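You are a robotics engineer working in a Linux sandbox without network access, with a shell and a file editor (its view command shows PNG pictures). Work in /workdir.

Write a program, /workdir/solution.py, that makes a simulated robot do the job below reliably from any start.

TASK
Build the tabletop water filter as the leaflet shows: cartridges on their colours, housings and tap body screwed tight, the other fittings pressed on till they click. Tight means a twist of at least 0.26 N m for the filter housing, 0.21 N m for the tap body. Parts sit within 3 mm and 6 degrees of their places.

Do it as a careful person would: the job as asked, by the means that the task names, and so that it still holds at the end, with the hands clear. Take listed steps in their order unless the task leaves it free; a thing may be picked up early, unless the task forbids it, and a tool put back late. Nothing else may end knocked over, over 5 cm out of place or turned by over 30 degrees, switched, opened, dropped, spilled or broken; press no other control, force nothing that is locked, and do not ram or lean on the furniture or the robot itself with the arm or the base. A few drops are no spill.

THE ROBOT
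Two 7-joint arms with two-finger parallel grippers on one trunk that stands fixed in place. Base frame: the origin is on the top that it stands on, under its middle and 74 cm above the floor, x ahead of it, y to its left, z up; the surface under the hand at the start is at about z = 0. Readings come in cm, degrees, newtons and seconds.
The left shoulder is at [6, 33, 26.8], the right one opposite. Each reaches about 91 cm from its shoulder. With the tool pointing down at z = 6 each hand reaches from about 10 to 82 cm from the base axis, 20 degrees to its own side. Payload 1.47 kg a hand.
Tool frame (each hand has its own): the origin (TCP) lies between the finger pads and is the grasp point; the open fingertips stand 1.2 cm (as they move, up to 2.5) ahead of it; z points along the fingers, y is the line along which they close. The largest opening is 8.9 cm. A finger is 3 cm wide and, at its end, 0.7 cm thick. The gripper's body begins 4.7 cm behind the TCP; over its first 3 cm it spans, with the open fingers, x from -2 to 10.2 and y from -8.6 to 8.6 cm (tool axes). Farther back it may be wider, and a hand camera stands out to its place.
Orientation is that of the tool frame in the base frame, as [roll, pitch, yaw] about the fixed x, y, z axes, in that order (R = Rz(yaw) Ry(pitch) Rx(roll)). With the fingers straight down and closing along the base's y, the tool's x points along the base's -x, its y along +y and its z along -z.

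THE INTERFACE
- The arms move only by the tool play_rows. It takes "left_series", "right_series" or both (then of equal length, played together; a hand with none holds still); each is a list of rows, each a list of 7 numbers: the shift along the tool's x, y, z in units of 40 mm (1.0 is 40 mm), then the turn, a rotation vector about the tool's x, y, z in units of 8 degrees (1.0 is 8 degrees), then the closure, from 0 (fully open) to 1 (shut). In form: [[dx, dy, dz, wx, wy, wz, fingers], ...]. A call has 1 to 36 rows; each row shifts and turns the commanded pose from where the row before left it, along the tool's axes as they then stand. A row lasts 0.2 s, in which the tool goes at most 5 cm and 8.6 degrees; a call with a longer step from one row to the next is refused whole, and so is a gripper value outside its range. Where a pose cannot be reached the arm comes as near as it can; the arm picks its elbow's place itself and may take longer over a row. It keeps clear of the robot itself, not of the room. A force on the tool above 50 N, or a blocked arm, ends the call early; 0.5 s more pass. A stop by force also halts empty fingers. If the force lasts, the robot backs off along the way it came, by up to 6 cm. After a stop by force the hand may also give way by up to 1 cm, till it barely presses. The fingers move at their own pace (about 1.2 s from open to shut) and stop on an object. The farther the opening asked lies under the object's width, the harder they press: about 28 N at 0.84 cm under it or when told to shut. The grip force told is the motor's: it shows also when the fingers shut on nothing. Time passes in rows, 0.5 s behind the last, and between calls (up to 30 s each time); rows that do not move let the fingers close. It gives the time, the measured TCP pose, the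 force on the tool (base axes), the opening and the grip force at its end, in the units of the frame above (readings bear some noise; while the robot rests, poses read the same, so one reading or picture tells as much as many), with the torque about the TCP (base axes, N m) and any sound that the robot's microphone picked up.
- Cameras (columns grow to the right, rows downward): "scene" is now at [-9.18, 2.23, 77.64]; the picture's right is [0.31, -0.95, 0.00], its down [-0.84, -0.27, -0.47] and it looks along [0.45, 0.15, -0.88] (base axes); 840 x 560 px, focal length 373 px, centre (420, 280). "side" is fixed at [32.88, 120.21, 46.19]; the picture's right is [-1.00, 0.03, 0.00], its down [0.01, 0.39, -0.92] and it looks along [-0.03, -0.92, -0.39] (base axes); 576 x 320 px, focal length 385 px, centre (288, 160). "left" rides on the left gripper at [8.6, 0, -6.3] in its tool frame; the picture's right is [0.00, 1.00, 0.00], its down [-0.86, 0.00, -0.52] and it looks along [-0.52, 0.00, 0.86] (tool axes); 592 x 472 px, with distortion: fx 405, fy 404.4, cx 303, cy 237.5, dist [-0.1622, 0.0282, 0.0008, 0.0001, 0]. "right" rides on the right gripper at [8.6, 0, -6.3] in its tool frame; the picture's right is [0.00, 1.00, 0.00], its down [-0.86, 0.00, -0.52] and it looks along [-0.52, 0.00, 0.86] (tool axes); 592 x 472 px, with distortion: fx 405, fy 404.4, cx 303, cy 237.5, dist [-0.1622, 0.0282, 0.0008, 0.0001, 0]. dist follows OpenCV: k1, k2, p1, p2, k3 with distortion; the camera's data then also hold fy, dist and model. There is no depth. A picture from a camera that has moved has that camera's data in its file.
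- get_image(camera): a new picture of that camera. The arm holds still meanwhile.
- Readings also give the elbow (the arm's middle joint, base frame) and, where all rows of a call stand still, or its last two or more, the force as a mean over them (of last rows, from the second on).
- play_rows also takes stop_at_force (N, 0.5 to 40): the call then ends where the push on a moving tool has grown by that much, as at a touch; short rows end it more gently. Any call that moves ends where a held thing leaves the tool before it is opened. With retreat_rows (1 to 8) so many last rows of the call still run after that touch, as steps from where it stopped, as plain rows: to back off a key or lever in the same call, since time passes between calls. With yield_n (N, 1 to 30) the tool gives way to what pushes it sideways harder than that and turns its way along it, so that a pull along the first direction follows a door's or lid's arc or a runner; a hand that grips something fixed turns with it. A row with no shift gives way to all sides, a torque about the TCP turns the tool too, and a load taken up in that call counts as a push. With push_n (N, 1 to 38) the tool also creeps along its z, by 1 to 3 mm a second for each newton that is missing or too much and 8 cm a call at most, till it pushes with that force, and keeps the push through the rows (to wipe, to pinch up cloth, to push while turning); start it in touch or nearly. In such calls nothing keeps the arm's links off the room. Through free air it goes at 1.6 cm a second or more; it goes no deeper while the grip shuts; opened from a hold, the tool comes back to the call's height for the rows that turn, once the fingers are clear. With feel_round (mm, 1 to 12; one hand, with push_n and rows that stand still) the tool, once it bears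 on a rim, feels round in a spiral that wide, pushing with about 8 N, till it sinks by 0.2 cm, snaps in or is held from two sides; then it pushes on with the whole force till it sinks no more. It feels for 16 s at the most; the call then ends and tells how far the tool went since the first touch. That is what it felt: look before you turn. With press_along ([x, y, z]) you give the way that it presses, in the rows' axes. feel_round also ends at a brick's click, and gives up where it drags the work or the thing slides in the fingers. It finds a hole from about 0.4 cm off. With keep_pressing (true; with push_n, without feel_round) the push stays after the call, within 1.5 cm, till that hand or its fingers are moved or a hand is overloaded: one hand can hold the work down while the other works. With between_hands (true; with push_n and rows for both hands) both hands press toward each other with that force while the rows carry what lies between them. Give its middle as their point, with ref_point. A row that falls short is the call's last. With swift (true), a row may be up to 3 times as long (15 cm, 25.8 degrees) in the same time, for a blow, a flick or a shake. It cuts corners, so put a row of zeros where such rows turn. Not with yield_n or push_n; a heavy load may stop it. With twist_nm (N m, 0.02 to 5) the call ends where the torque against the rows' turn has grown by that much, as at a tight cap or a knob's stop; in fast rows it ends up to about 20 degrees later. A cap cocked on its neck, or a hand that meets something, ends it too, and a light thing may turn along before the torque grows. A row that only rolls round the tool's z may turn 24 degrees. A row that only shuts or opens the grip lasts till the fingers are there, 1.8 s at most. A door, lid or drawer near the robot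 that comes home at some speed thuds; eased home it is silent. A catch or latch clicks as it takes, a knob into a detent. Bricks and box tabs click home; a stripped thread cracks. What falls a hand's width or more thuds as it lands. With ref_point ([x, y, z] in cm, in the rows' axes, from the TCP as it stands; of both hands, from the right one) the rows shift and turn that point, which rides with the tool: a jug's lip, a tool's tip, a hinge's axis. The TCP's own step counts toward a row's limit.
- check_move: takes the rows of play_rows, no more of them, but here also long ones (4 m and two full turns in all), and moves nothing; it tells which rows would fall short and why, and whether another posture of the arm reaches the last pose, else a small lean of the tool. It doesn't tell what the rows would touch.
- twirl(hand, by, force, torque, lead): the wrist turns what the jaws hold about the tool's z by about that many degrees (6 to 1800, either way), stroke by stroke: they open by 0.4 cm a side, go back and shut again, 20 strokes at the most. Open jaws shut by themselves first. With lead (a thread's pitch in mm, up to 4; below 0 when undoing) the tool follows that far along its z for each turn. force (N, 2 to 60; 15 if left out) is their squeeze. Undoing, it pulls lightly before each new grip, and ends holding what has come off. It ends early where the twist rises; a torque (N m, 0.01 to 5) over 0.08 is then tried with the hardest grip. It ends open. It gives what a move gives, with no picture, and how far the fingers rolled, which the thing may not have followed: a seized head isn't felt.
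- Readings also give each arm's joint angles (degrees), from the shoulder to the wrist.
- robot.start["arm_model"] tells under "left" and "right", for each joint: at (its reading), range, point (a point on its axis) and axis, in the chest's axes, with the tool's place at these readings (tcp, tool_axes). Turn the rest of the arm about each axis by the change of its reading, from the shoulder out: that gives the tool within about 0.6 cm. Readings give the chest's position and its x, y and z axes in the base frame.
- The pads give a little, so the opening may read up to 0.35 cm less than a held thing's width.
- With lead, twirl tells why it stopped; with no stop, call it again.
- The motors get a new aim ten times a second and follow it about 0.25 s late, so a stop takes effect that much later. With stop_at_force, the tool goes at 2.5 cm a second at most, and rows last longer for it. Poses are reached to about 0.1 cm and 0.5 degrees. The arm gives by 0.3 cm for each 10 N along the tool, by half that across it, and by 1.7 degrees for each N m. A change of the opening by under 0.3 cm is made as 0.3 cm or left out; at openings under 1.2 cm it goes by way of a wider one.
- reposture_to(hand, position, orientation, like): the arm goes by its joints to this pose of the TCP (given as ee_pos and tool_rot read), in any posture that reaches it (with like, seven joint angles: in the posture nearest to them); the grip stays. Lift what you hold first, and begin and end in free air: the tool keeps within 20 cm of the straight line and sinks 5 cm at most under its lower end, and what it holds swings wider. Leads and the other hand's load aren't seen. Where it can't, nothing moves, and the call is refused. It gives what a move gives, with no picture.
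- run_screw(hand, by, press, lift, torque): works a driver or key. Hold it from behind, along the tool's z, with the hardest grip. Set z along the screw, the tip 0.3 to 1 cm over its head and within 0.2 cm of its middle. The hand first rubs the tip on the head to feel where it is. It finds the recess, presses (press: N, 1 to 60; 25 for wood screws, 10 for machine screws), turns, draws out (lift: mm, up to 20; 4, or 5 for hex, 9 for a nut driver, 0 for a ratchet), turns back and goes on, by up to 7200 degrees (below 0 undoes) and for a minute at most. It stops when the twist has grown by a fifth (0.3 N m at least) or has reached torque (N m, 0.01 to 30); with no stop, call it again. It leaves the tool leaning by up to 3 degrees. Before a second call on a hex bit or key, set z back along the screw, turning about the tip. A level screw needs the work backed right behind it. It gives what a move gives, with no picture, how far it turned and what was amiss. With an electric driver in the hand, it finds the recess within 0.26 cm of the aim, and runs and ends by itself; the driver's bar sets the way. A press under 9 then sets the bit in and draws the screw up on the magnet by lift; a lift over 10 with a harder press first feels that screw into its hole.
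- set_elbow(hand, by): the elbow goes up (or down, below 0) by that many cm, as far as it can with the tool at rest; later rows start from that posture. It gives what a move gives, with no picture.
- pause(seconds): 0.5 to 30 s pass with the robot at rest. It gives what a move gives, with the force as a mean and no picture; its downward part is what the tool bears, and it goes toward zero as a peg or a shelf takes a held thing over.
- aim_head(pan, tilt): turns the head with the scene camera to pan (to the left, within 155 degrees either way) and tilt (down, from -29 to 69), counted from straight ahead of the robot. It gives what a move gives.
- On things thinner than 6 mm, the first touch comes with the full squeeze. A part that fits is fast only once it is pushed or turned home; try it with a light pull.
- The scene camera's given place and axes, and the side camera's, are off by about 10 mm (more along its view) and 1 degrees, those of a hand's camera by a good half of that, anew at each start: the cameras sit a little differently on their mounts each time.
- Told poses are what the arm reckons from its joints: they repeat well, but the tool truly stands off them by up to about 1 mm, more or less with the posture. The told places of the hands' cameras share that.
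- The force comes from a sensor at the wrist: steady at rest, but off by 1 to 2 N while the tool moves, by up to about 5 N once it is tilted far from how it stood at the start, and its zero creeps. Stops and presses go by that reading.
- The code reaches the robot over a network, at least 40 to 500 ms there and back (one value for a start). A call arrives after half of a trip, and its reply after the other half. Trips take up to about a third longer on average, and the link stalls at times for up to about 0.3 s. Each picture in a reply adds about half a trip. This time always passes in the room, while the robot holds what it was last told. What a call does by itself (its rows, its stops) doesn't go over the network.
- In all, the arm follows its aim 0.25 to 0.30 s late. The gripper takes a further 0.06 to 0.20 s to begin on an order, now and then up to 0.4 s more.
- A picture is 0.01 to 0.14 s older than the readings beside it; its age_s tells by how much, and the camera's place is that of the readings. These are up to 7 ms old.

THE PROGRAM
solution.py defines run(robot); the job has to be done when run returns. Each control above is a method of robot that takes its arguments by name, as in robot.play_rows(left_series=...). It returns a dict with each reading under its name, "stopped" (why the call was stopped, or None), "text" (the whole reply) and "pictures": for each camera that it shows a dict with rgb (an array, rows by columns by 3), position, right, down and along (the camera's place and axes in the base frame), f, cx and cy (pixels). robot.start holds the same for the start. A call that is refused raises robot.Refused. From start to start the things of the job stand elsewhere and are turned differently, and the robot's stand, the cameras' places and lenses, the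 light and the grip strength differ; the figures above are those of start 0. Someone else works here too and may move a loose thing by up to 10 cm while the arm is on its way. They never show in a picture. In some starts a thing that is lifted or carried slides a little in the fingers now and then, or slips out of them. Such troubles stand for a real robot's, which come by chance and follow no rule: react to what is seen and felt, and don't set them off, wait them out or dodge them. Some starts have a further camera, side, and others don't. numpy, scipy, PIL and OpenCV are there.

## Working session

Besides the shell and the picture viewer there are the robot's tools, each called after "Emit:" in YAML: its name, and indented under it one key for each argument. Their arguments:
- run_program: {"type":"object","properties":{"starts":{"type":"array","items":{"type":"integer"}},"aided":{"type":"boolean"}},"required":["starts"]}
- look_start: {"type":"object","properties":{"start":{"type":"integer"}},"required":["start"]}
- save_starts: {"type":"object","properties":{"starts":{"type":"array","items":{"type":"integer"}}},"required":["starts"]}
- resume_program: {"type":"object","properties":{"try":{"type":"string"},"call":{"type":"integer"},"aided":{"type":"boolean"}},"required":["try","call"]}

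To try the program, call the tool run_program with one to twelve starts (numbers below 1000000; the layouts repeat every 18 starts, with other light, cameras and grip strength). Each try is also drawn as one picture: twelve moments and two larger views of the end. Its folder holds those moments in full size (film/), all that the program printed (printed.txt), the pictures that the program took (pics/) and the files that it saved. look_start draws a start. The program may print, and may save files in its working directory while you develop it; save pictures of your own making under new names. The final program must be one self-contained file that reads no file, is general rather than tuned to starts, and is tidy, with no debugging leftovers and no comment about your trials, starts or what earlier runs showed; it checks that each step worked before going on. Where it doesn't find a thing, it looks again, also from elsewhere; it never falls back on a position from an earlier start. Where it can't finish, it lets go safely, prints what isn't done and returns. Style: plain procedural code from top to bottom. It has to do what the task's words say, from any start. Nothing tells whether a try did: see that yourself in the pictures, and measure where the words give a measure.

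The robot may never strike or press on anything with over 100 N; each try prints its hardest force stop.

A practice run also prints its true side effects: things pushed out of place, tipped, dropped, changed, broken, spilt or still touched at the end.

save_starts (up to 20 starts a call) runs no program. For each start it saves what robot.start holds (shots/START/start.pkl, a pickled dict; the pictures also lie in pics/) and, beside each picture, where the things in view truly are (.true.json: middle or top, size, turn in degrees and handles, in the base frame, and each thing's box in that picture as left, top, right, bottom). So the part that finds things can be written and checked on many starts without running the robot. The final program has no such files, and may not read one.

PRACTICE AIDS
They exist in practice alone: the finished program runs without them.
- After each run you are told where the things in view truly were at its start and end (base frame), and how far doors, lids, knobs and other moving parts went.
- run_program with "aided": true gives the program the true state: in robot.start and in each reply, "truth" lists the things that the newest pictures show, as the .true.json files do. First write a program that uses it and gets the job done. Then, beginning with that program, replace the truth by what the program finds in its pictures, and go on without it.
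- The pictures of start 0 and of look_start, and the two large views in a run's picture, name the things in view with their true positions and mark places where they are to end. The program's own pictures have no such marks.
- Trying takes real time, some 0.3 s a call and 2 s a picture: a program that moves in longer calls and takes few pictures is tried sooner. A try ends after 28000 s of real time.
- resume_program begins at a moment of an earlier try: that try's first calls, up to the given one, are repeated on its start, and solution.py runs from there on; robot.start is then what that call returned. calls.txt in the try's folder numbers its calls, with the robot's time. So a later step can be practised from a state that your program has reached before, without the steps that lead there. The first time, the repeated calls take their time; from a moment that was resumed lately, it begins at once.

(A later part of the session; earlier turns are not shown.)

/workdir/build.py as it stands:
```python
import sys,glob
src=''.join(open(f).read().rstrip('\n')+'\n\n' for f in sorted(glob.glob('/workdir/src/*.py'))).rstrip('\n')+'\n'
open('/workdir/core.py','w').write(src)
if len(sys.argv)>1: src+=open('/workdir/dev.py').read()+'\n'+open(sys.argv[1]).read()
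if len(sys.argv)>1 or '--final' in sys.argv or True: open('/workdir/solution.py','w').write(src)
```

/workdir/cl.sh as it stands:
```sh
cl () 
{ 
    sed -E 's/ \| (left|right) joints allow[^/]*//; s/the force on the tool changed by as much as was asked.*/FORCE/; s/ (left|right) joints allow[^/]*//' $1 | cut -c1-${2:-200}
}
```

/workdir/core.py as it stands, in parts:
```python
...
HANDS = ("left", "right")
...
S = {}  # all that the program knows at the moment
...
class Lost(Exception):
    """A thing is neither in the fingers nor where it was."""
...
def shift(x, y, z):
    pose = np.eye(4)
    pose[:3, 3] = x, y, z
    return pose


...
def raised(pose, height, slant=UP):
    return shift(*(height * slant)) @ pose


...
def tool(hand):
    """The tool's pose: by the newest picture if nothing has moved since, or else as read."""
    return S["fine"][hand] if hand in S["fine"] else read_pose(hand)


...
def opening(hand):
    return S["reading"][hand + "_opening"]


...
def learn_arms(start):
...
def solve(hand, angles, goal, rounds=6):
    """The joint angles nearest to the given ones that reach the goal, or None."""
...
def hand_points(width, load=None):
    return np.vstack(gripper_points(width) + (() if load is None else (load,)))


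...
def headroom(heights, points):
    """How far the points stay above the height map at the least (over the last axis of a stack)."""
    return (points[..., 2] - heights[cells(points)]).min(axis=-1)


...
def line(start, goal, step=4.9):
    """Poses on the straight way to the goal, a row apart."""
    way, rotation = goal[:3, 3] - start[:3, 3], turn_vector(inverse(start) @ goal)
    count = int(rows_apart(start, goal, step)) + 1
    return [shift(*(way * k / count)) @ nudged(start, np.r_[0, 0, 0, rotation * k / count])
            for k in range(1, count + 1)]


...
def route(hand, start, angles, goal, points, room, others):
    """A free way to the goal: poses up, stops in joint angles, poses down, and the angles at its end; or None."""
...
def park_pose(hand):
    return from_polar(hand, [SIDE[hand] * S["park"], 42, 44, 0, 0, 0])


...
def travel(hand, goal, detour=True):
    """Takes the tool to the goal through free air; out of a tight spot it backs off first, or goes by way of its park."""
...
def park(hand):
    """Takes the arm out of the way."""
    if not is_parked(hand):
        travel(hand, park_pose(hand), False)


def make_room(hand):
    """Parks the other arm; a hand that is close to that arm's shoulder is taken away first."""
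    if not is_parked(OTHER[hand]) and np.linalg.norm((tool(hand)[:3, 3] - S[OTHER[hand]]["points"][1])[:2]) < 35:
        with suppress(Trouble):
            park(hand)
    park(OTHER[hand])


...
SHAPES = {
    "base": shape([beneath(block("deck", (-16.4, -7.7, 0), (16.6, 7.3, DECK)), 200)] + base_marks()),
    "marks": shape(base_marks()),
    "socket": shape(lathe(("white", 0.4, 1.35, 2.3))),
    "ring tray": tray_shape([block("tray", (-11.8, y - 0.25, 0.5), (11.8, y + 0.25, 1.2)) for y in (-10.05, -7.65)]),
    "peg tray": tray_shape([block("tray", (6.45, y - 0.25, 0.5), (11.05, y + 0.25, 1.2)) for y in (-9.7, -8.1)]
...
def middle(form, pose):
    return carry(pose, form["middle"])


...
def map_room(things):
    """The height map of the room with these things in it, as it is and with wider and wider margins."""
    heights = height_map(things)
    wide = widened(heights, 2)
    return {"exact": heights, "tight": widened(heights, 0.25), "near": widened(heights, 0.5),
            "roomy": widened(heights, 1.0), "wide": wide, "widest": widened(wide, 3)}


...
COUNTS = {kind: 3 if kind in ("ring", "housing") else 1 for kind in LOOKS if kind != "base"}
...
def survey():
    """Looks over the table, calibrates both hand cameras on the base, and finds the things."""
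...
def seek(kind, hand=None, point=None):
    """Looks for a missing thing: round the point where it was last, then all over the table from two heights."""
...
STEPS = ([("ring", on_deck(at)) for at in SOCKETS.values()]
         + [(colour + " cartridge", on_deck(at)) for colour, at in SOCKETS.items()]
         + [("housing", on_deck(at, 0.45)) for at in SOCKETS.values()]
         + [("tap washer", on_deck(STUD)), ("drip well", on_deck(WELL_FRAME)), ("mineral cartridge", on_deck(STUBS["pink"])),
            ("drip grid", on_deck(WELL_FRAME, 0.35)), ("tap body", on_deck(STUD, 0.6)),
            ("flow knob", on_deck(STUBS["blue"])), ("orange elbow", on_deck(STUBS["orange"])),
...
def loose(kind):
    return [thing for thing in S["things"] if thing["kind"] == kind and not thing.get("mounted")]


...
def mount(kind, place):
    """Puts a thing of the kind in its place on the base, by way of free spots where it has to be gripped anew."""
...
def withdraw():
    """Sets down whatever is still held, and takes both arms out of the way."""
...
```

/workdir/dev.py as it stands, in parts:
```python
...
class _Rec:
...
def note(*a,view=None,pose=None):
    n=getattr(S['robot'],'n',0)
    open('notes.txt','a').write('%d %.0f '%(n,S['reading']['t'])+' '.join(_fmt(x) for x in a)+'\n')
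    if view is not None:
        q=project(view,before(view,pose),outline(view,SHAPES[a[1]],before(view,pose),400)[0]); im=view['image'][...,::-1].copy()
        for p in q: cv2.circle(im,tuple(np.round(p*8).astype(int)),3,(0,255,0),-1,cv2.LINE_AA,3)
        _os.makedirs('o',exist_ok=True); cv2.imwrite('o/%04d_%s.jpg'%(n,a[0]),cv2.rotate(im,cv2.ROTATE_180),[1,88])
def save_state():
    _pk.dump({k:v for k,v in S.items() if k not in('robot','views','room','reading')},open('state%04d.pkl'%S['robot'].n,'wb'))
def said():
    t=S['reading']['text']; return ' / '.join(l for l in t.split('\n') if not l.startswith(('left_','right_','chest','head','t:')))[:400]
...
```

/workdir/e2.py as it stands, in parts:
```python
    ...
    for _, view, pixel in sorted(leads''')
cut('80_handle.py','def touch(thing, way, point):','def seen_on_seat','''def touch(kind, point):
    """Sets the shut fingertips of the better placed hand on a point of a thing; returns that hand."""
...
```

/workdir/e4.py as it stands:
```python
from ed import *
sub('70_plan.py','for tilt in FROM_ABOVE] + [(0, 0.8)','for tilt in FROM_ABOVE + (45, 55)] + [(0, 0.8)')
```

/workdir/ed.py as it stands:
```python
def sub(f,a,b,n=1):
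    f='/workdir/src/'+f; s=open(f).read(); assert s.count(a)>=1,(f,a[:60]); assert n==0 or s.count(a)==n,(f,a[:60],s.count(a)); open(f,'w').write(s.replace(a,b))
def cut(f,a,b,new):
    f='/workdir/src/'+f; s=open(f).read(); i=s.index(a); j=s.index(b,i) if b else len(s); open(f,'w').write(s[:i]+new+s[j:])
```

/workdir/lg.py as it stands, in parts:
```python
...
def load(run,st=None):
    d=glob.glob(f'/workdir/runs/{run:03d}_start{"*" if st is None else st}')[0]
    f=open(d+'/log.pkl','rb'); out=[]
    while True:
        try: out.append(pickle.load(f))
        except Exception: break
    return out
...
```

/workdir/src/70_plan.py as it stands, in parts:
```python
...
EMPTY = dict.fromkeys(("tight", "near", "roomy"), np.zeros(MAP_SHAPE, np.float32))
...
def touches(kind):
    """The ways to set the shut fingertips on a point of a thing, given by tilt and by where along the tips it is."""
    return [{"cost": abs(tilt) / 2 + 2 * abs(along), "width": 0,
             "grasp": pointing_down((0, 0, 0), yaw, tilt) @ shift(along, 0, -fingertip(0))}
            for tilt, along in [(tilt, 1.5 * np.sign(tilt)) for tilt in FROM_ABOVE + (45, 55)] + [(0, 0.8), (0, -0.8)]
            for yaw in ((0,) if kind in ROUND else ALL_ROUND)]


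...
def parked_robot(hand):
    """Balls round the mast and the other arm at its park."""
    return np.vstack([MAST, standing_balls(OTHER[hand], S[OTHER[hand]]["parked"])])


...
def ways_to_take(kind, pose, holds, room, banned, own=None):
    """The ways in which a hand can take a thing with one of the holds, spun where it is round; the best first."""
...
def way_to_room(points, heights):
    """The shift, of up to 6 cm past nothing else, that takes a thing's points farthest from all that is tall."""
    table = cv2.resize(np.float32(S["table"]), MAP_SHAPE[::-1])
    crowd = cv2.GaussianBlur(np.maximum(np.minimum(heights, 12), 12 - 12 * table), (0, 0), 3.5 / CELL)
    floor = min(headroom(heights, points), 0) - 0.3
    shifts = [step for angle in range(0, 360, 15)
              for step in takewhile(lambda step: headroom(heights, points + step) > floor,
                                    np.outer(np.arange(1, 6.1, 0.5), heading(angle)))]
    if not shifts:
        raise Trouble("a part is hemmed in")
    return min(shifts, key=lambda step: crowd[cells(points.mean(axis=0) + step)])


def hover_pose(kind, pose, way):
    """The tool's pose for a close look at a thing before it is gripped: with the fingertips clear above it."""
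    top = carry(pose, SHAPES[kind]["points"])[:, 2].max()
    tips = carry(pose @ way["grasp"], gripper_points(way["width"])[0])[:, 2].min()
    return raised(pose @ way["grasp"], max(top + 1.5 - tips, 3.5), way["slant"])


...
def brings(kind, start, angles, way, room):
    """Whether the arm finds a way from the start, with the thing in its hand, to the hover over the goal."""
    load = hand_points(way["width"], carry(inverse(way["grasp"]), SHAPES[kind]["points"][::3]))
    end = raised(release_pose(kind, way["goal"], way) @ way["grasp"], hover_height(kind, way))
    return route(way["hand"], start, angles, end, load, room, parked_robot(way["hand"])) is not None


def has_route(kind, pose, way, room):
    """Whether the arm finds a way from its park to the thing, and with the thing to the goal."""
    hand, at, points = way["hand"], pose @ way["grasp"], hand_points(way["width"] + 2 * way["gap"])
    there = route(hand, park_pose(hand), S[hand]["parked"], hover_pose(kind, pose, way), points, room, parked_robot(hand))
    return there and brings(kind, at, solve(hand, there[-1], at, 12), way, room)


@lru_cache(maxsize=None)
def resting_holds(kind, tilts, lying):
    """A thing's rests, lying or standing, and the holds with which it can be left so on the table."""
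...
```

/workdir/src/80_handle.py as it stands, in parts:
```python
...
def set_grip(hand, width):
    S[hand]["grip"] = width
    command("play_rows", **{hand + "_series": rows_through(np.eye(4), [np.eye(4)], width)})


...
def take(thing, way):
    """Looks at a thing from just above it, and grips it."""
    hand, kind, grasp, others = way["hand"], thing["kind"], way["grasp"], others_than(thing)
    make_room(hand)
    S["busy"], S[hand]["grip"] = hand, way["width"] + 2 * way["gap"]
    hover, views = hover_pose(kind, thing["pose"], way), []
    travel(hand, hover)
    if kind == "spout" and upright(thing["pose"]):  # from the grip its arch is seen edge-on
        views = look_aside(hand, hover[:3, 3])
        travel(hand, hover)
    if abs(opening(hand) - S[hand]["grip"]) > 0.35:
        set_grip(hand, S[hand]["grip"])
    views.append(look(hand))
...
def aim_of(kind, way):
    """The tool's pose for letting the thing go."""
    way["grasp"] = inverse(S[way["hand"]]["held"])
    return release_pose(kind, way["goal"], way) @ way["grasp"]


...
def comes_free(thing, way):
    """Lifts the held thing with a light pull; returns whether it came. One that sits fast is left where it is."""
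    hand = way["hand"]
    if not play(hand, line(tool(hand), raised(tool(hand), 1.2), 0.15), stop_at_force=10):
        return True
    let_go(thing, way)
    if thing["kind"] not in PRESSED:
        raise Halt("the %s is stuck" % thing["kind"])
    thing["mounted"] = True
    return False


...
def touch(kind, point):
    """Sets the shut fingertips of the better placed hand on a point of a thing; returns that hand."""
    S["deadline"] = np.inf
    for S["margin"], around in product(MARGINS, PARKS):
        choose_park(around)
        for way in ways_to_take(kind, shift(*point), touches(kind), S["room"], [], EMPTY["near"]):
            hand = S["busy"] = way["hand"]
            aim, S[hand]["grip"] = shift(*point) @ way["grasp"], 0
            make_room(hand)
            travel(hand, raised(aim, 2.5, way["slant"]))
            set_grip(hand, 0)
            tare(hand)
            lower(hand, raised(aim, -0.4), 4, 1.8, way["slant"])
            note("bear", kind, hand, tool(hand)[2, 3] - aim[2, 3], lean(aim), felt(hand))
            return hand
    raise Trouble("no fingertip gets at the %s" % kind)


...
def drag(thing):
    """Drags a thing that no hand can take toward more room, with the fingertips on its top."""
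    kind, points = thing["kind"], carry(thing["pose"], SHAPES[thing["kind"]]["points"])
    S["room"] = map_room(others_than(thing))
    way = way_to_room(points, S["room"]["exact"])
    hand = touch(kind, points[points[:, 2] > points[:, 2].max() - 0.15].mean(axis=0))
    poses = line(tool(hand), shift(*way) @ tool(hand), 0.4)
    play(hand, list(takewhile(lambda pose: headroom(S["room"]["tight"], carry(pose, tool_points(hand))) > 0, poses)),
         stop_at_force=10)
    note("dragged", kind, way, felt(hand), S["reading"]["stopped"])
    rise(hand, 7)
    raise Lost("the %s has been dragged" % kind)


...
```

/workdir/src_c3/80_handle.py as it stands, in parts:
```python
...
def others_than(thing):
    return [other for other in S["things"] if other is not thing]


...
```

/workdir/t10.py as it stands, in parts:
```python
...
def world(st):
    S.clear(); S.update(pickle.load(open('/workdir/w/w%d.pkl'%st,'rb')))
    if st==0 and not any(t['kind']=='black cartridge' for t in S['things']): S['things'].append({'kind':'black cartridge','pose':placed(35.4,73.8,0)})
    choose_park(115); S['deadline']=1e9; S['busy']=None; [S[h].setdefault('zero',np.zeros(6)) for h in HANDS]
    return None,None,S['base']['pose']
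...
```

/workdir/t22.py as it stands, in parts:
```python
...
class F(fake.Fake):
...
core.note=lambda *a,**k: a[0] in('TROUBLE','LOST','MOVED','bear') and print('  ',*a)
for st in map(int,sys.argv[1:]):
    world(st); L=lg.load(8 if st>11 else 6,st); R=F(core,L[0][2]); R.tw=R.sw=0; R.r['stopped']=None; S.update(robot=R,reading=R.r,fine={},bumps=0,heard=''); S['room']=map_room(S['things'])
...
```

Emit:
run_program:
  starts: [3,26,51,85]
  aided: true

```text
start 3: the program ran to its end; ended at 291 s after 133 calls; force stops 0; side effects: none; picture: runs/018_start3/film.png
truly, at the start (base frame, cm): filter base middle [32.9, -20.3, 3.1], turned -92.0 degrees; sealing ring middle [25.5, 22.5, 1.4], turned -90.0 degrees; yellow cartridge middle [28.0, 36.7, 4.6], turned -66.0 degrees; sealing ring middle [25.5, 13.9, 1.4], turned -90.0 degrees; black cartridge middle [6.2, -13.3, 4.6], turned -144.0 degrees; sealing ring middle [25.4, 5.3, 1.4], turned -90.0 degrees; green cartridge middle [32.8, 12.5, 5.1], turned -123.0 degrees; tap washer middle [28.0, -62.1, 1.5], turned -89.0 degrees; drip well middle [36.3, -62.0, 1.4], turned -89.0 degrees; drip grid middle [36.1, -52.7, 1.8], turned -89.0 degrees; filter housing middle [55.4, 6.4, 2.8], turned 27.0 degrees; filter housing middle [42.7, 13.9, 5.6], turned -90.0 degrees; filter housing middle [42.6, 5.3, 5.6], turned -90.0 degrees; red elbow middle [40.0, -42.4, 1.4], turned 109.0 degrees; orange elbow middle [44.6, -32.7, 0.8], turned -154.0 degrees; pressure gauge middle [16.8, -26.5, 1.7], turned -135.0 degrees
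truly, at the end (base frame, cm): filter base middle [32.9, -20.3, 3.1], turned -92.0 degrees; sealing ring middle [25.5, 22.5, 1.4], turned -90.0 degrees; yellow cartridge middle [33.1, 32.9, 1.8], turned -123.0 degrees; sealing ring middle [25.5, 13.9, 1.4], turned -90.0 degrees; black cartridge middle [6.2, -13.3, 4.6], turned -144.0 degrees; sealing ring middle [25.4, 5.3, 1.4], turned -90.0 degrees; green cartridge middle [32.8, 12.5, 5.1], turned -123.0 degrees; tap washer middle [28.0, -65.3, 1.5], turned -89.0 degrees; drip well middle [36.3, -65.6, 1.4], turned -89.0 degrees; drip grid middle [36.2, -55.9, 1.8], turned -89.0 degrees; filter housing middle [55.4, 6.4, 2.8], turned 27.0 degrees; filter housing middle [42.7, 13.9, 5.6], turned -90.0 degrees; filter housing middle [42.6, 5.3, 5.6], turned -90.0 degrees; red elbow middle [40.1, -45.6, 1.3], turned 108.0 degrees; orange elbow middle [44.1, -33.6, 0.8], turned -142.0 degrees; pressure gauge middle [16.8, -26.5, 1.7], turned -135.0 degrees
291 400 16

start 26: the program ran to its end; ended at 273 s after 125 calls; force stops 0; side effects: none; picture: runs/018_start26/film.png
truly, at the start (base frame, cm): filter base middle [32.7, -8.6, 3.1], turned -89.0 degrees; sealing ring middle [27.0, 32.7, 1.4], turned -90.0 degrees; yellow cartridge middle [55.1, 8.7, 4.6], turned 131.0 degrees; sealing ring middle [27.0, 24.1, 1.4], turned -90.0 degrees; black cartridge middle [29.0, 42.0, 4.6], turned 63.0 degrees; sealing ring middle [27.0, 15.5, 1.4], turned -90.0 degrees; green cartridge middle [38.0, 22.2, 5.1], turned 88.0 degrees; tap washer middle [26.5, -50.3, 1.5], turned -94.0 degrees; drip well middle [34.8, -50.9, 1.4], turned -94.0 degrees; drip grid middle [35.5, -41.6, 1.8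], turned -94.0 degrees; filter housing middle [35.8, 29.0, 3.3], turned -123.0 degrees; filter housing middle [44.2, 24.0, 5.6], turned -90.0 degrees; filter housing middle [44.2, 15.4, 5.6], turned -90.0 degrees; red elbow middle [29.1, -62.0, 0.8], turned -80.0 degrees; orange elbow middle [21.6, -34.8, 0.8], turned -111.0 degrees; pressure gauge middle [16.8, -18.2, 1.7], turned -167.0 degrees
truly, at the end (base frame, cm): filter base middle [32.7, -8.6, 3.1], turned -89.0 degrees; sealing ring middle [27.0, 32.7, 1.4], turned -90.0 degrees; yellow cartridge middle [55.1, 8.7, 4.6], turned 131.0 degrees; sealing ring middle [27.0, 24.1, 1.4], turned -90.0 degrees; black cartridge middle [29.0, 42.0, 4.6], turned 63.0 degrees; sealing ring middle [27.0, 15.5, 1.4], turned -90.0 degrees; green cartridge middle [37.7, 21.9, 5.1], turned 89.0 degrees; tap washer middle [25.9, -51.7, 1.5], turned -94.0 degrees; drip well middle [34.8, -50.9, 1.4], turned -94.0 degrees; drip grid middle [35.8, -41.3, 1.8], turned -95.0 degrees; filter housing middle [35.6, 28.7, 3.2], turned -123.0 degrees; filter housing middle [44.2, 24.0, 5.6], turned -90.0 degrees; filter housing middle [44.2, 15.4, 5.6], turned -90.0 degrees; red elbow middle [29.1, -62.1, 0.8], turned -82.0 degrees; orange elbow middle [21.6, -34.8, 0.8], turned -111.0 degrees; pressure gauge middle [16.7, -18.2, 1.7], turned -167.0 degrees
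273 401 27

start 51: the program ran to its end; ended at 338 s after 152 calls; force stops 0; side effects: none; picture: runs/018_start51/film.png
truly, at the start (base frame, cm): filter base middle [29.0, -3.5, 3.1], turned -90.0 degrees; sealing ring middle [21.4, 38.6, 1.4], turned -90.0 degrees; yellow cartridge middle [2.8, 9.1, 4.6], turned 38.0 degrees; sealing ring middle [21.4, 30.0, 1.4], turned -90.0 degrees; black cartridge middle [17.5, 5.4, 4.6], turned 114.0 degrees; sealing ring middle [21.4, 21.4, 1.4], turned -90.0 degrees; green cartridge middle [30.2, 23.8, 5.1], turned 66.0 degrees; tap washer middle [21.2, -45.8, 1.5], turned -90.0 degrees; drip well middle [4.6, -47.9, 0.9], turned -137.0 degrees; drip grid middle [29.5, -36.5, 1.8], turned -90.0 degrees; filter housing middle [49.1, 34.0, 2.8], turned 89.0 degrees; filter housing middle [38.6, 30.0, 5.6], turned -90.0 degrees; filter housing middle [38.6, 21.4, 5.6], turned -90.0 degrees; red elbow middle [23.7, -26.4, 1.3], turned -145.0 degrees; orange elbow middle [10.1, -16.8, 0.8], turned -176.0 degrees; pressure gauge middle [33.4, -28.4, 2.2], turned 0.0 degrees
truly, at the end (base frame, cm): filter base middle [29.0, -3.5, 3.1], turned -90.0 degrees; sealing ring middle [21.4, 38.6, 1.4], turned -90.0 degrees; yellow cartridge middle [2.8, 9.1, 4.6], turned 38.0 degrees; sealing ring middle [21.4, 30.0, 1.4], turned -90.0 degrees; black cartridge middle [17.5, 5.4, 4.6], turned 114.0 degrees; sealing ring middle [21.4, 21.4, 1.4], turned -90.0 degrees; green cartridge middle [30.2, 23.8, 5.1], turned 66.0 degrees; tap washer middle [25.0, -9.0, 4.0], turned -159.0 degrees; drip well middle [4.6, -47.9, 0.9], turned -137.0 degrees; drip grid middle [29.4, -36.9, 1.8], turned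 -93.0 degrees; filter housing middle [49.1, 34.0, 2.8], turned 89.0 degrees; filter housing middle [38.6, 30.0, 5.6], turned -90.0 degrees; filter housing middle [38.6, 21.4, 5.6], turned -90.0 degrees; red elbow middle [23.7, -26.4, 1.3], turned -145.0 degrees; orange elbow middle [10.1, -16.8, 0.8], turned -176.0 degrees; pressure gauge middle [33.4, -28.4, 2.2], turned 0.0 degrees
338 572 33

start 85: the program ran to its end; ended at 531 s after 212 calls; force stops 0; side effects: none; picture: runs/018_start85/film.png
truly, at the start (base frame, cm): filter base middle [31.7, 23.9, 3.1], turned -32.0 degrees; sealing ring middle [26.4, 63.6, 1.4], turned -90.0 degrees; yellow cartridge middle [37.1, 45.8, 5.1], turned 86.0 degrees; sealing ring middle [26.4, 55.0, 1.4], turned -90.0 degrees; black cartridge middle [57.6, 47.8, 4.6], turned 4.0 degrees; sealing ring middle [26.4, 46.4, 1.4], turned -90.0 degrees; green cartridge middle [34.0, 56.1, 5.1], turned 103.0 degrees; tap washer middle [25.8, -25.1, 1.5], turned -91.0 degrees; drip well middle [34.1, -25.2, 1.4], turned -91.0 degrees; drip grid middle [34.2, -15.9, 1.8], turned -91.0 degrees; filter housing middle [12.5, 64.8, 2.8], turned -108.0 degrees; filter housing middle [43.6, 55.0, 5.6], turned -90.0 degrees; filter housing middle [43.6, 46.4, 5.6], turned -90.0 degrees; red elbow middle [46.2, 0.8, 0.8], turned 75.0 degrees; orange elbow middle [20.7, -14.4, 0.8], turned -27.0 degrees; pressure gauge middle [38.1, 2.8, 1.7], turned -38.0 degrees
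truly, at the end (base frame, cm): filter base middle [31.7, 23.9, 3.1], turned -32.0 degrees; sealing ring middle [26.4, 63.6, 1.4], turned -90.0 degrees; yellow cartridge middle [37.1, 45.8, 5.1], turned 86.0 degrees; sealing ring middle [26.4, 55.0, 1.4], turned -90.0 degrees; black cartridge middle [57.6, 47.8, 4.6], turned 4.0 degrees; sealing ring middle [26.4, 46.4, 1.4], turned -90.0 degrees; green cartridge middle [34.0, 56.1, 5.1], turned 103.0 degrees; tap washer middle [34.3, 17.6, 4.0], turned 142.0 degrees; drip well middle [33.6, -25.5, 1.4], turned -90.0 degrees; drip grid middle [16.7, 12.2, 1.3], turned -41.0 degrees; filter housing middle [12.5, 64.8, 2.8], turned -108.0 degrees; filter housing middle [43.6, 55.0, 5.6], turned -90.0 degrees; filter housing middle [43.6, 46.4, 5.6], turned -90.0 degrees; red elbow middle [46.2, 0.8, 0.8], turned 75.0 degrees; orange elbow middle [20.7, -14.4, 0.8], turned -27.0 degrees; pressure gauge middle [38.1, 2.8, 1.7], turned -38.0 degrees
531 812 83
```

```bash
cd /workdir; . ./cl.sh; for s in 3 26; do grep -E '^[0-9]+ [0-9]+ (bear|dragged|result|ERROR|TROU)' runs/018_start$s/notes.txt | cut -c1-170; done; for s in 51 85; do echo; grep -E '^[0-9]' runs/018_start$s/notes.txt | awk '/DROPPED/{f=1} f' | cut -c1-150 | grep -v ' base base'; done
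```

```text
47 103 bear orange elbow right 0.02 0 [-0.10 0.10 0.10 -0.02 -0.01 0.01]
48 106 dragged orange elbow [0 -4.00 0] [0.10 0.30 0 -0.05 0.01 0] None
53 114 result orange elbow 0 [[[-0.44 -0.84 0.06] -0.05]]
58 128 bear flow knob right -0.05 0 [-0.10 0.20 0.40 0 -0.01 0.01]
59 132 dragged flow knob [-2.75 4.76 0] [-0.20 -0.20 -0.60 0.03 -0.04 -0.01] None
64 140 result flow knob 1.00 [[[-0.48 0.86 0] 1.00]]
89 187 ERROR gauge there is no free way for the left hand
94 198 bear yellow cartridge left 0.01 0 [-0.50 -0.20 0.80 0.02 -0.09 -0.02]
95 202 dragged yellow cartridge [5.20 -3.00 0] [-0.10 -0.70 1.70 0.06 -0.06 0.01] None
100 211 result yellow cartridge 1.00 [[[5.18 -3.88 -2.71] 0]]
106 226 bear drip well right -0.39 0 [-0.20 -0.20 0 0.04 -0.03 0]
107 230 dragged drip well [0 -6.00 0] [0.40 1.90 4.10 0.03 -0.03 0.04] stopped in row 16 (right hand): the force on the tool changed by as much as was asked; the commande
112 239 result drip well 1.00 [[[0.02 -3.54 0] 1.00]]
115 248 bear mineral cartridge right 0.01 30.0 [-0.30 0.20 0.80 -0.04 -0.01 0]
116 252 dragged mineral cartridge [1.55 -5.80 0] [0.20 0.10 0.20 -0.02 0.03 0.01] None
121 262 result mineral cartridge 0 [[[0.10 -0.32 0] 0]]
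125 272 bear tap body right 0.01 30.0 [0.10 -0.60 0.10 0.07 0.04 -0.03]
126 276 dragged tap body [1.55 -5.80 0] [-0.10 -0.40 -0.30 0.07 0.02 -0.03] None
131 285 result tap body 0 [[[0.08 -0.02 0] 0]]
48 102 bear red elbow right 0.04 0 [-0.10 0 0.40 0 -0.03 0.01]
49 107 dragged red elbow [-5.80 1.55 0] [0.10 0 0.10 0 0.02 0.01] None
54 114 result red elbow 0 [[[0.08 -0.14 0.07] -0.04]]
57 123 bear flow knob right -0.06 15.0 [0.10 -0.20 0.60 0.01 0 0.01]
58 127 dragged flow knob [-5.20 -3.00 0] [0 -0.20 0 0.03 0 0] None
63 136 result flow knob 1.00 [[[-0.37 -0.23 0] 1.00]]
70 151 bear gauge left -0.03 0 [0 0 0.50 -0.01 -0.02 0]
71 155 dragged gauge [-3.89 3.89 0] [0.10 0.10 -0.20 -0.01 0 0] None
76 165 result gauge 1.00 [[[-0.01 0.46 0.13] 0.98]]
79 175 bear green cartridge left -0.02 0 [0 -0.30 0.40 0.04 -0.02 0.01]
80 179 dragged green cartridge [-4.24 -4.24 0] [-0.20 -0.30 0.20 0.04 -0.03 0.01] None
85 186 result green cartridge 1.00 [[[-0.24 -0.32 0] 1.00]]
92 200 bear drip grid right -0.02 0 [0.30 -0.10 0.50 0 0.01 0]
93 204 dragged drip grid [4.24 4.24 0] [0 -0.30 -0.40 0.03 -0.01 0] None
98 214 result drip grid 1.00 [[[0.17 0.33 0] 1.00]]
105 230 bear housing left -0.05 0 [-0.10 0.20 0.60 -0.02 0 0]
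106 234 dragged housing [0 6.00 0] [0 0.10 0.10 -0.02 -0.01 0] None
111 242 result housing 0 [[[8.36 -4.90 2.30] 1.00] [[8.33 -13.6 2.30] 1.00] [[-0.27 -0.28 0] 0]]
117 255 bear tap washer right -0.01 0 [0.20 0.10 0.90 0.02 0.01 -0.01]
118 260 dragged tap washer [-3.00 -5.20 0] [0.30 0 0.10 0 0.04 0] None
123 269 result tap washer 1.00 [[[-0.64 -1.44 0] 1.00]]

120 266 DROPPED spout [31.6 -25.1 19.8]
120 266 LOST test drop right joints allow a turn about the tool's z of: [230.0, -170.0] / heard: thud, thud
124 274 finds spout [[0.36 [38.3 -44.6 6.00] 1.00] [0.57 [36.0 -48.0 0.63] -0.05]]
124 274 PLAN spout right False 27.7 27.0 1.20 0.80 [35.7 -54.3 1.11]
127 285 see spout 0.25 [0.40 0.30 0.11 0.89 -4.69 -3.72] 1
127 285 LOST the spout is not where it was right joints allow a turn about the tool's z of: [160.0, -200.0]
131 291 finds spout [[0.24 [38.3 -44.8 6.00] 1.00] [0.54 [35.9 -47.1 1.33] -0.07]]
131 291 PLAN spout right True 23.8 70.0 1.20 0.80 [35.7 -53.5 1.89]
133 301 see spout 0.47 [-0.05 -0.02 0 -0.20 0.81 0.16] 1
134 305 down spout 0.09 [0.05 -0.01 -0.08 0.34 0.01 0.21] None
135 306 grip spout 1.23 28.0
138 316 held spout 0.47 [-0.08 0.06 -0.04 0.28 -0.27 -1.21] | 0.49 [-0.02 0.07 -0.10 -0.22 -1.24 -1.56]
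139 320 touch spout 0.21 [0.01 0] [0.20 0 1.30 0.02 -0.10 0] 
140 321 push 11 [1.10 0.80 13.4] [-0.02 -0.04 -0.05] 
141 322 push 17 [1.40 0.50 17.0] [-0.04 -0.04 -0.07] 
142 323 push 22 [1.10 -0.30 20.3] [-0.05 -0.05 -0.17] 
143 324 push 22 [1.70 -0.30 20.6] [-0.04 -0.03 -0.28] snap
148 329 after spout 0.54 [0.13 0.03 0 -2.23 -0.97 -2.12] true None

113 272 DROPPED spout [40.5 -9.71 14.7]
113 272 LOST test drop right joints allow a turn about the tool's z of: [230.0, -120.0]
117 281 finds spout [[0.18 [42.9 -23.8 5.97] 1.00] [0.52 [34.9 -18.7 1.27] -0.08]]
141 349 finds spout [[0.24 [42.8 -24.2 5.97] 1.00] [0.48 [34.8 -18.9 1.06] -0.09]]
141 349 PLAN drip grid right False 0 0 1.28 0.80 [34.2 -15.9 0.50]
146 388 see drip grid 0.72 [-0.06 -0.01 0 0 0 1.22] 1
147 392 down drip grid 0 [-0.01 0.01 0 0.20 0.20 0.17] None
148 393 grip drip grid 1.27 27.7
152 400 held drip grid 0.39 [0.01 -0.01 -0.01 -0.11 0.33 -0.24] | 0.39 [0 -0.01 -0.02 -0.35 1.16 -0.44]
153 404 set drip grid 0
155 406 PLAN spout left False 49.9 52.0 1.20 0.80 [28.6 -17.9 1.47]
166 435 see spout 0.42 [0.47 -0.53 -0.23 -5.81 -1.49 1.31] 1
167 439 down spout 0.07 [0.06 -0.03 -0.03 -0.16 0.06 0.07] None
168 441 grip spout 1.92 27.4
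168 441 TROUBLE the fingers did not get the spout left joints allow a turn about the tool's z of: [280.0, -30.0]
169 442 PLAN spout left False 2.82 3.16 1.60 0.80 [28.6 -17.3 0.98]
171 451 see spout 0.27 [-0.46 0.02 -0.17 0.12 3.46 0.10] 1
172 454 down spout -0.02 [-0.02 -0.07 0.03 -0.18 0.20 -0.20] None
173 456 grip spout 1.77 27.8
177 462 held spout 0.20 [-0.14 0.03 -0.02 -0.18 0.16 -1.13] | 0.27 [-0.12 0.01 -0.22 0.37 7.58 -2.15]
179 464 held spout 0.27 [-0.06 0 -0.02 -0.05 0.05 -0.96] | 0.30 [-0.29 -0.01 0.09 0.39 19.1 -1.78]
180 467 set spout -0.10
182 470 PLAN spout left True 47.7 45.0 1.20 0.80 [6.88 -12.0 1.08]
184 479 see spout 0.49 [-0.71 0.03 0.34 0.15 5.20 -0.30] 1
185 482 down spout -0.01 [-0.04 -0.08 -0.03 -0.02 -0.06 0.13] None
186 484 grip spout 1.23 28.3
189 494 held spout 0.46 [0.01 0.01 0.02 -0.03 -0.01 1.72] | 0.45 [0.23 -0.01 -0.30 -0.24 -7.10 2.16]
190 498 touch spout 0.13 [0.02 -0.06] [0.80 -0.40 0.20 -0.07 0 0.05] 
191 499 push 11 [0.20 -1.80 11.8] [0.02 0 -0.05] 
192 501 push 17 [0.90 -3.40 17.2] [-0.01 -0.01 -0.06] 
193 502 push 22 [0.30 -2.90 18.9] [0.03 0.02 -0.21] 
194 503 push 22 [0.60 -0.40 18.9] [0.03 0.02 -0.25] 
195 504 push 26 [1.60 -2.00 18.7] [0.01 0.07 -0.58] 
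196 506 push 26 [2.60 -1.90 18.8] [0.01 0.07 -0.93] 
197 507 push 30 [5.10 -3.50 18.8] [-0.03 0.11 -1.43] 
199 509 push 11 [0.20 -1.60 10.5] [0.01 0.01 -0.04] 
200 510 push 17 [-0.50 -0.50 17.8] [0.06 0 -0.07] 
201 512 push 22 [-0.40 -2.30 21.0] [0.07 0.04 -0.17] 
202 513 push 26 [0.10 -2.70 25.1] [0.07 -0.03 -0.25] snap
209 524 after spout 0.57 [0.15 0.05 0.01 0.32 -1.36 0.40] true None
```

```bash
cd /workdir; cat > e5.py <<'EOF'
from ed import *
cut('80_handle.py','''        for way in ways_to_take(kind, shift(*point), touches''','''            make_room(hand)
            travel(hand, raised(aim, 2.5''','''        for way in islice(ways_to_take(kind, shift(*point), touches(kind), S["room"], [], EMPTY["near"]), 8):
            hand, aim = way["hand"], shift(*point) @ way["grasp"]
            if not route_from_park(hand, raised(aim, 2.5, way["slant"]), opening(hand), S["room"]):
                continue
            S["busy"], S[hand]["grip"] = hand, 0
''')
sub('80_handle.py','''    poses = line(tool(hand), shift(*way) @ tool(hand), 0.4)
''','''    pressing = raised(tool(hand), -0.25)
    poses = [pressing] + line(pressing, shift(*step) @ pressing, 0.4)
''')
sub('80_handle.py','way = way_to_room(points','step = way_to_room(points')
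sub('80_handle.py','note("dragged", kind, way,','note("dragged", kind, step,')
sub('80_handle.py','stop_at_force=10)\n    note("dragged"','stop_at_force=12)\n    note("dragged"')
sub('70_plan.py','min(headroom(heights, points), 0) - 0.3','min(headroom(heights, points), 0) - 0.15')
cut('70_plan.py','def has_route(','@lru_cache(maxsize=None)\ndef resting_holds','''def route_from_park(hand, goal, width, room):
    return route(hand, park_pose(hand), S[hand]["parked"], goal, hand_points(width), room, parked_robot(hand))


def has_route(kind, pose, way, room):
    """Whether the arm finds a way from its park to the thing, and with the thing to the goal."""
    hand, at = way["hand"], pose @ way["grasp"]
    there = route_from_park(hand, hover_pose(kind, pose, way), way["width"] + 2 * way["gap"], room)
    return there and brings(kind, at, solve(hand, there[-1], at, 12), way, room)


''')
EOF
python3 e5.py; sed -n '/^def touch(/,/^def press_home/p' src/80_handle.py
cat > x/a.py <<'EOF'
def _start(robot):
    robot=_Rec(robot); S.clear(); S.update(robot=robot,reading=robot.start,views=[],fine={},heard='',searches=0,busy=None,things=[],bumps=0)
    return robot
def _steps(which):
    for k in which:
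        kind,loc=STEPS[k]; S['step']=k; S['cap']=min(S['reading']['t']+520,LIMIT); save_state()
        try: mount(kind,loc)
        except Exception as e:
            note('ERROR',kind,repr(e),_tb.format_exc()[-400:] if not isinstance(e,Trouble) else '',said()); print('ERR',kind,repr(e)[:60])
            if any(S[h]['load'] is not None for h in HANDS) or S['bumps'] or S['reading']['t']>LIMIT: return
    S['cap']=1e9; withdraw()
def run(robot):
    t0=_tm.time(); robot=_start(robot); learn_arms(robot.start)
    survey(); note('things',[t['kind'][:5] for t in S['things']])
    for kind in DRAG.get(_ST,[]):
        t=loose(kind)[0]; c=middle(SHAPES[kind],t['pose']); S['searches']=0
        try: drag(t)
        except Lost:
            S['things']=others_than(t); seek(kind,S['busy'],c)
            note('result',kind,t['pose'][2,2],[(middle(SHAPES[kind],u['pose'])-c,u['pose'][2,2]) for u in loose(kind)])
        except Trouble as e: note('ERROR',kind,e)
    _steps(WHICH.get(_ST,range(len(STEPS))))
    print(round(S['reading']['t']),round(_tm.time()-t0),round(_tm.process_time()))
LIMIT=2300
WHICH={26:[]}
DRAG={26:['red elbow','flow knob','gauge','green cartridge','drip grid','housing','tap washer','mineral cartridge','tap body','orange elbow']}
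DROP={113:[11,14,16],115:[4,13,15,17]}
_bring=bring
def bring(thing,way,height):
    k=S['step']
    if k in DROP.get(_ST,[]) and way['final']:
        DROP[_ST].remove(k); hand=way['hand']; rng=np.random.default_rng(_ST*100+k)
        with suppress(Trouble): travel(hand,shift(*rng.normal(size=2)*1.2,0)@raised(aim_of(thing['kind'],way),height+rng.uniform(1,8)))
        set_grip(hand,opening(hand)+.6); note('DROPPED',thing['kind'],tool(hand)[:3,3])
        raise Lost('test drop')
    return _bring(thing,way,height)
EOF
python3 build.py; cat > t76.py <<'EOF'
exec(open('t22.py').read().split('for st in map')[0])
for st in map(int,sys.argv[1:]):
    world(st); L=lg.load(8 if st>11 else 6,st); R=F(core,L[0][2]); R.tw=R.sw=0; R.r['stopped']=None; S.update(robot=R,reading=R.r,fine={},bumps=0,heard=''); S['room']=map_room(S['things'])
    for h in HANDS: park(h)
    for kind in COUNTS:
        try: drag(loose(kind)[0])
        except (Lost,Trouble) as e: print(repr(e)[:50],end=' ')
EOF
timeout 280 python3 t76.py 3 | tr '\n' ' ' | sed 's/bear/\n/g' | cut -c1-150;  timeout 280 python3 t22.py 7 | tail -3
```

```text
def touch(kind, point):
    """Sets the shut fingertips of the better placed hand on a point of a thing; returns that hand."""
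    S["deadline"] = np.inf
    for S["margin"], around in product(MARGINS, PARKS):
        choose_park(around)
        for way in islice(ways_to_take(kind, shift(*point), touches(kind), S["room"], [], EMPTY["near"]), 8):
            hand, aim = way["hand"], shift(*point) @ way["grasp"]
            if not route_from_park(hand, raised(aim, 2.5, way["slant"]), opening(hand), S["room"]):
                continue
            S["busy"], S[hand]["grip"] = hand, 0
            make_room(hand)
            travel(hand, raised(aim, 2.5, way["slant"]))
            set_grip(hand, 0)
            tare(hand)
            lower(hand, raised(aim, -0.4), 4, 1.8, way["slant"])
            note("bear", kind, hand, tool(hand)[2, 3] - aim[2, 3], lean(aim), felt(hand))
            return hand
    raise Trouble("no fingertip gets at the %s" % kind)


def press_home(thing, way):
   
 housing left -0.40000000000000036 0.0 [0. 0. 0. 0. 0. 0.] Lost('the housing has been dragged')    
 green cartridge left -0.40000000000000036 0.0 [0. 0. 0. 0. 0. 0.] Lost('the green cartridge has been dragged')    
 yellow cartridge left -0.3999999999998014 0.0 [0. 0. 0. 0. 0. 0.] Lost('the yellow cartridge has been dragged')    
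 mineral cartridge right -0.3999999999999986 29.999999999999993 [0. 0. 0. 0. 0. 0.] Lost('the mineral cartridge has been dragged')    
 ring right -0.3999999999999999 0.0 [0. 0. 0. 0. 0. 0.] Lost('the ring has been dragged')    
 red elbow right -0.40000000000000036 0.0 [0. 0. 0. 0. 0. 0.] Lost('the red elbow has been dragged')    
 orange elbow right -0.3999999999999999 0.0 [0. 0. 0. 0. 0. 0.] Lost('the orange elbow has been dragged')    
 flow knob right -0.40000000000000036 0.0 [0. 0. 0. 0. 0. 0.] Lost('the flow knob has been dragged')    
 gauge left -0.39999999999889635 14.999999999999996 [0. 0. 0. 0. 0. 0.] Lost('the gauge has been dragged')    
 drip grid right -0.40000000000000036 0.0 [0. 0. 0. 0. 0. 0.] Lost('the drip grid has been dragged')    
 black cartridge left -0.40000000000000036 0.0 [0. 0. 0. 0. 0. 0.] Lost('the black cartridge has been dragged')    
 tap washer right -0.3999999999999999 0.0 [0. 0. 0. 0. 0. 0.] Lost('the tap washer has been dragged')    
 tap body right -0.3999999999999977 29.999999999999993 [0. 0. 0. 0. 0. 0.] Lost('the tap body has been dragged')    
 drip well right -0.40000000000000036 0.0 [0. 0. 0. 0. 0. 0.] Lost('the drip well has been dragged') Trouble('a part is hemmed in') 
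7  rin17 rin23 rin22 yel20 bla16 gre20 hou22 hou21 hou44 tap19 dri21 min55 dri21 tap74 flo37 ora56 red90 gau22 spo34 total 646 calls 291 swings 68
```

```bash
cd /workdir; python3 build.py x/a.py; python3 -c "import ast;ast.parse(open('solution.py').read())"; rm -rf src_c14; cp -r src src_c14
```

```text
(no output)
```

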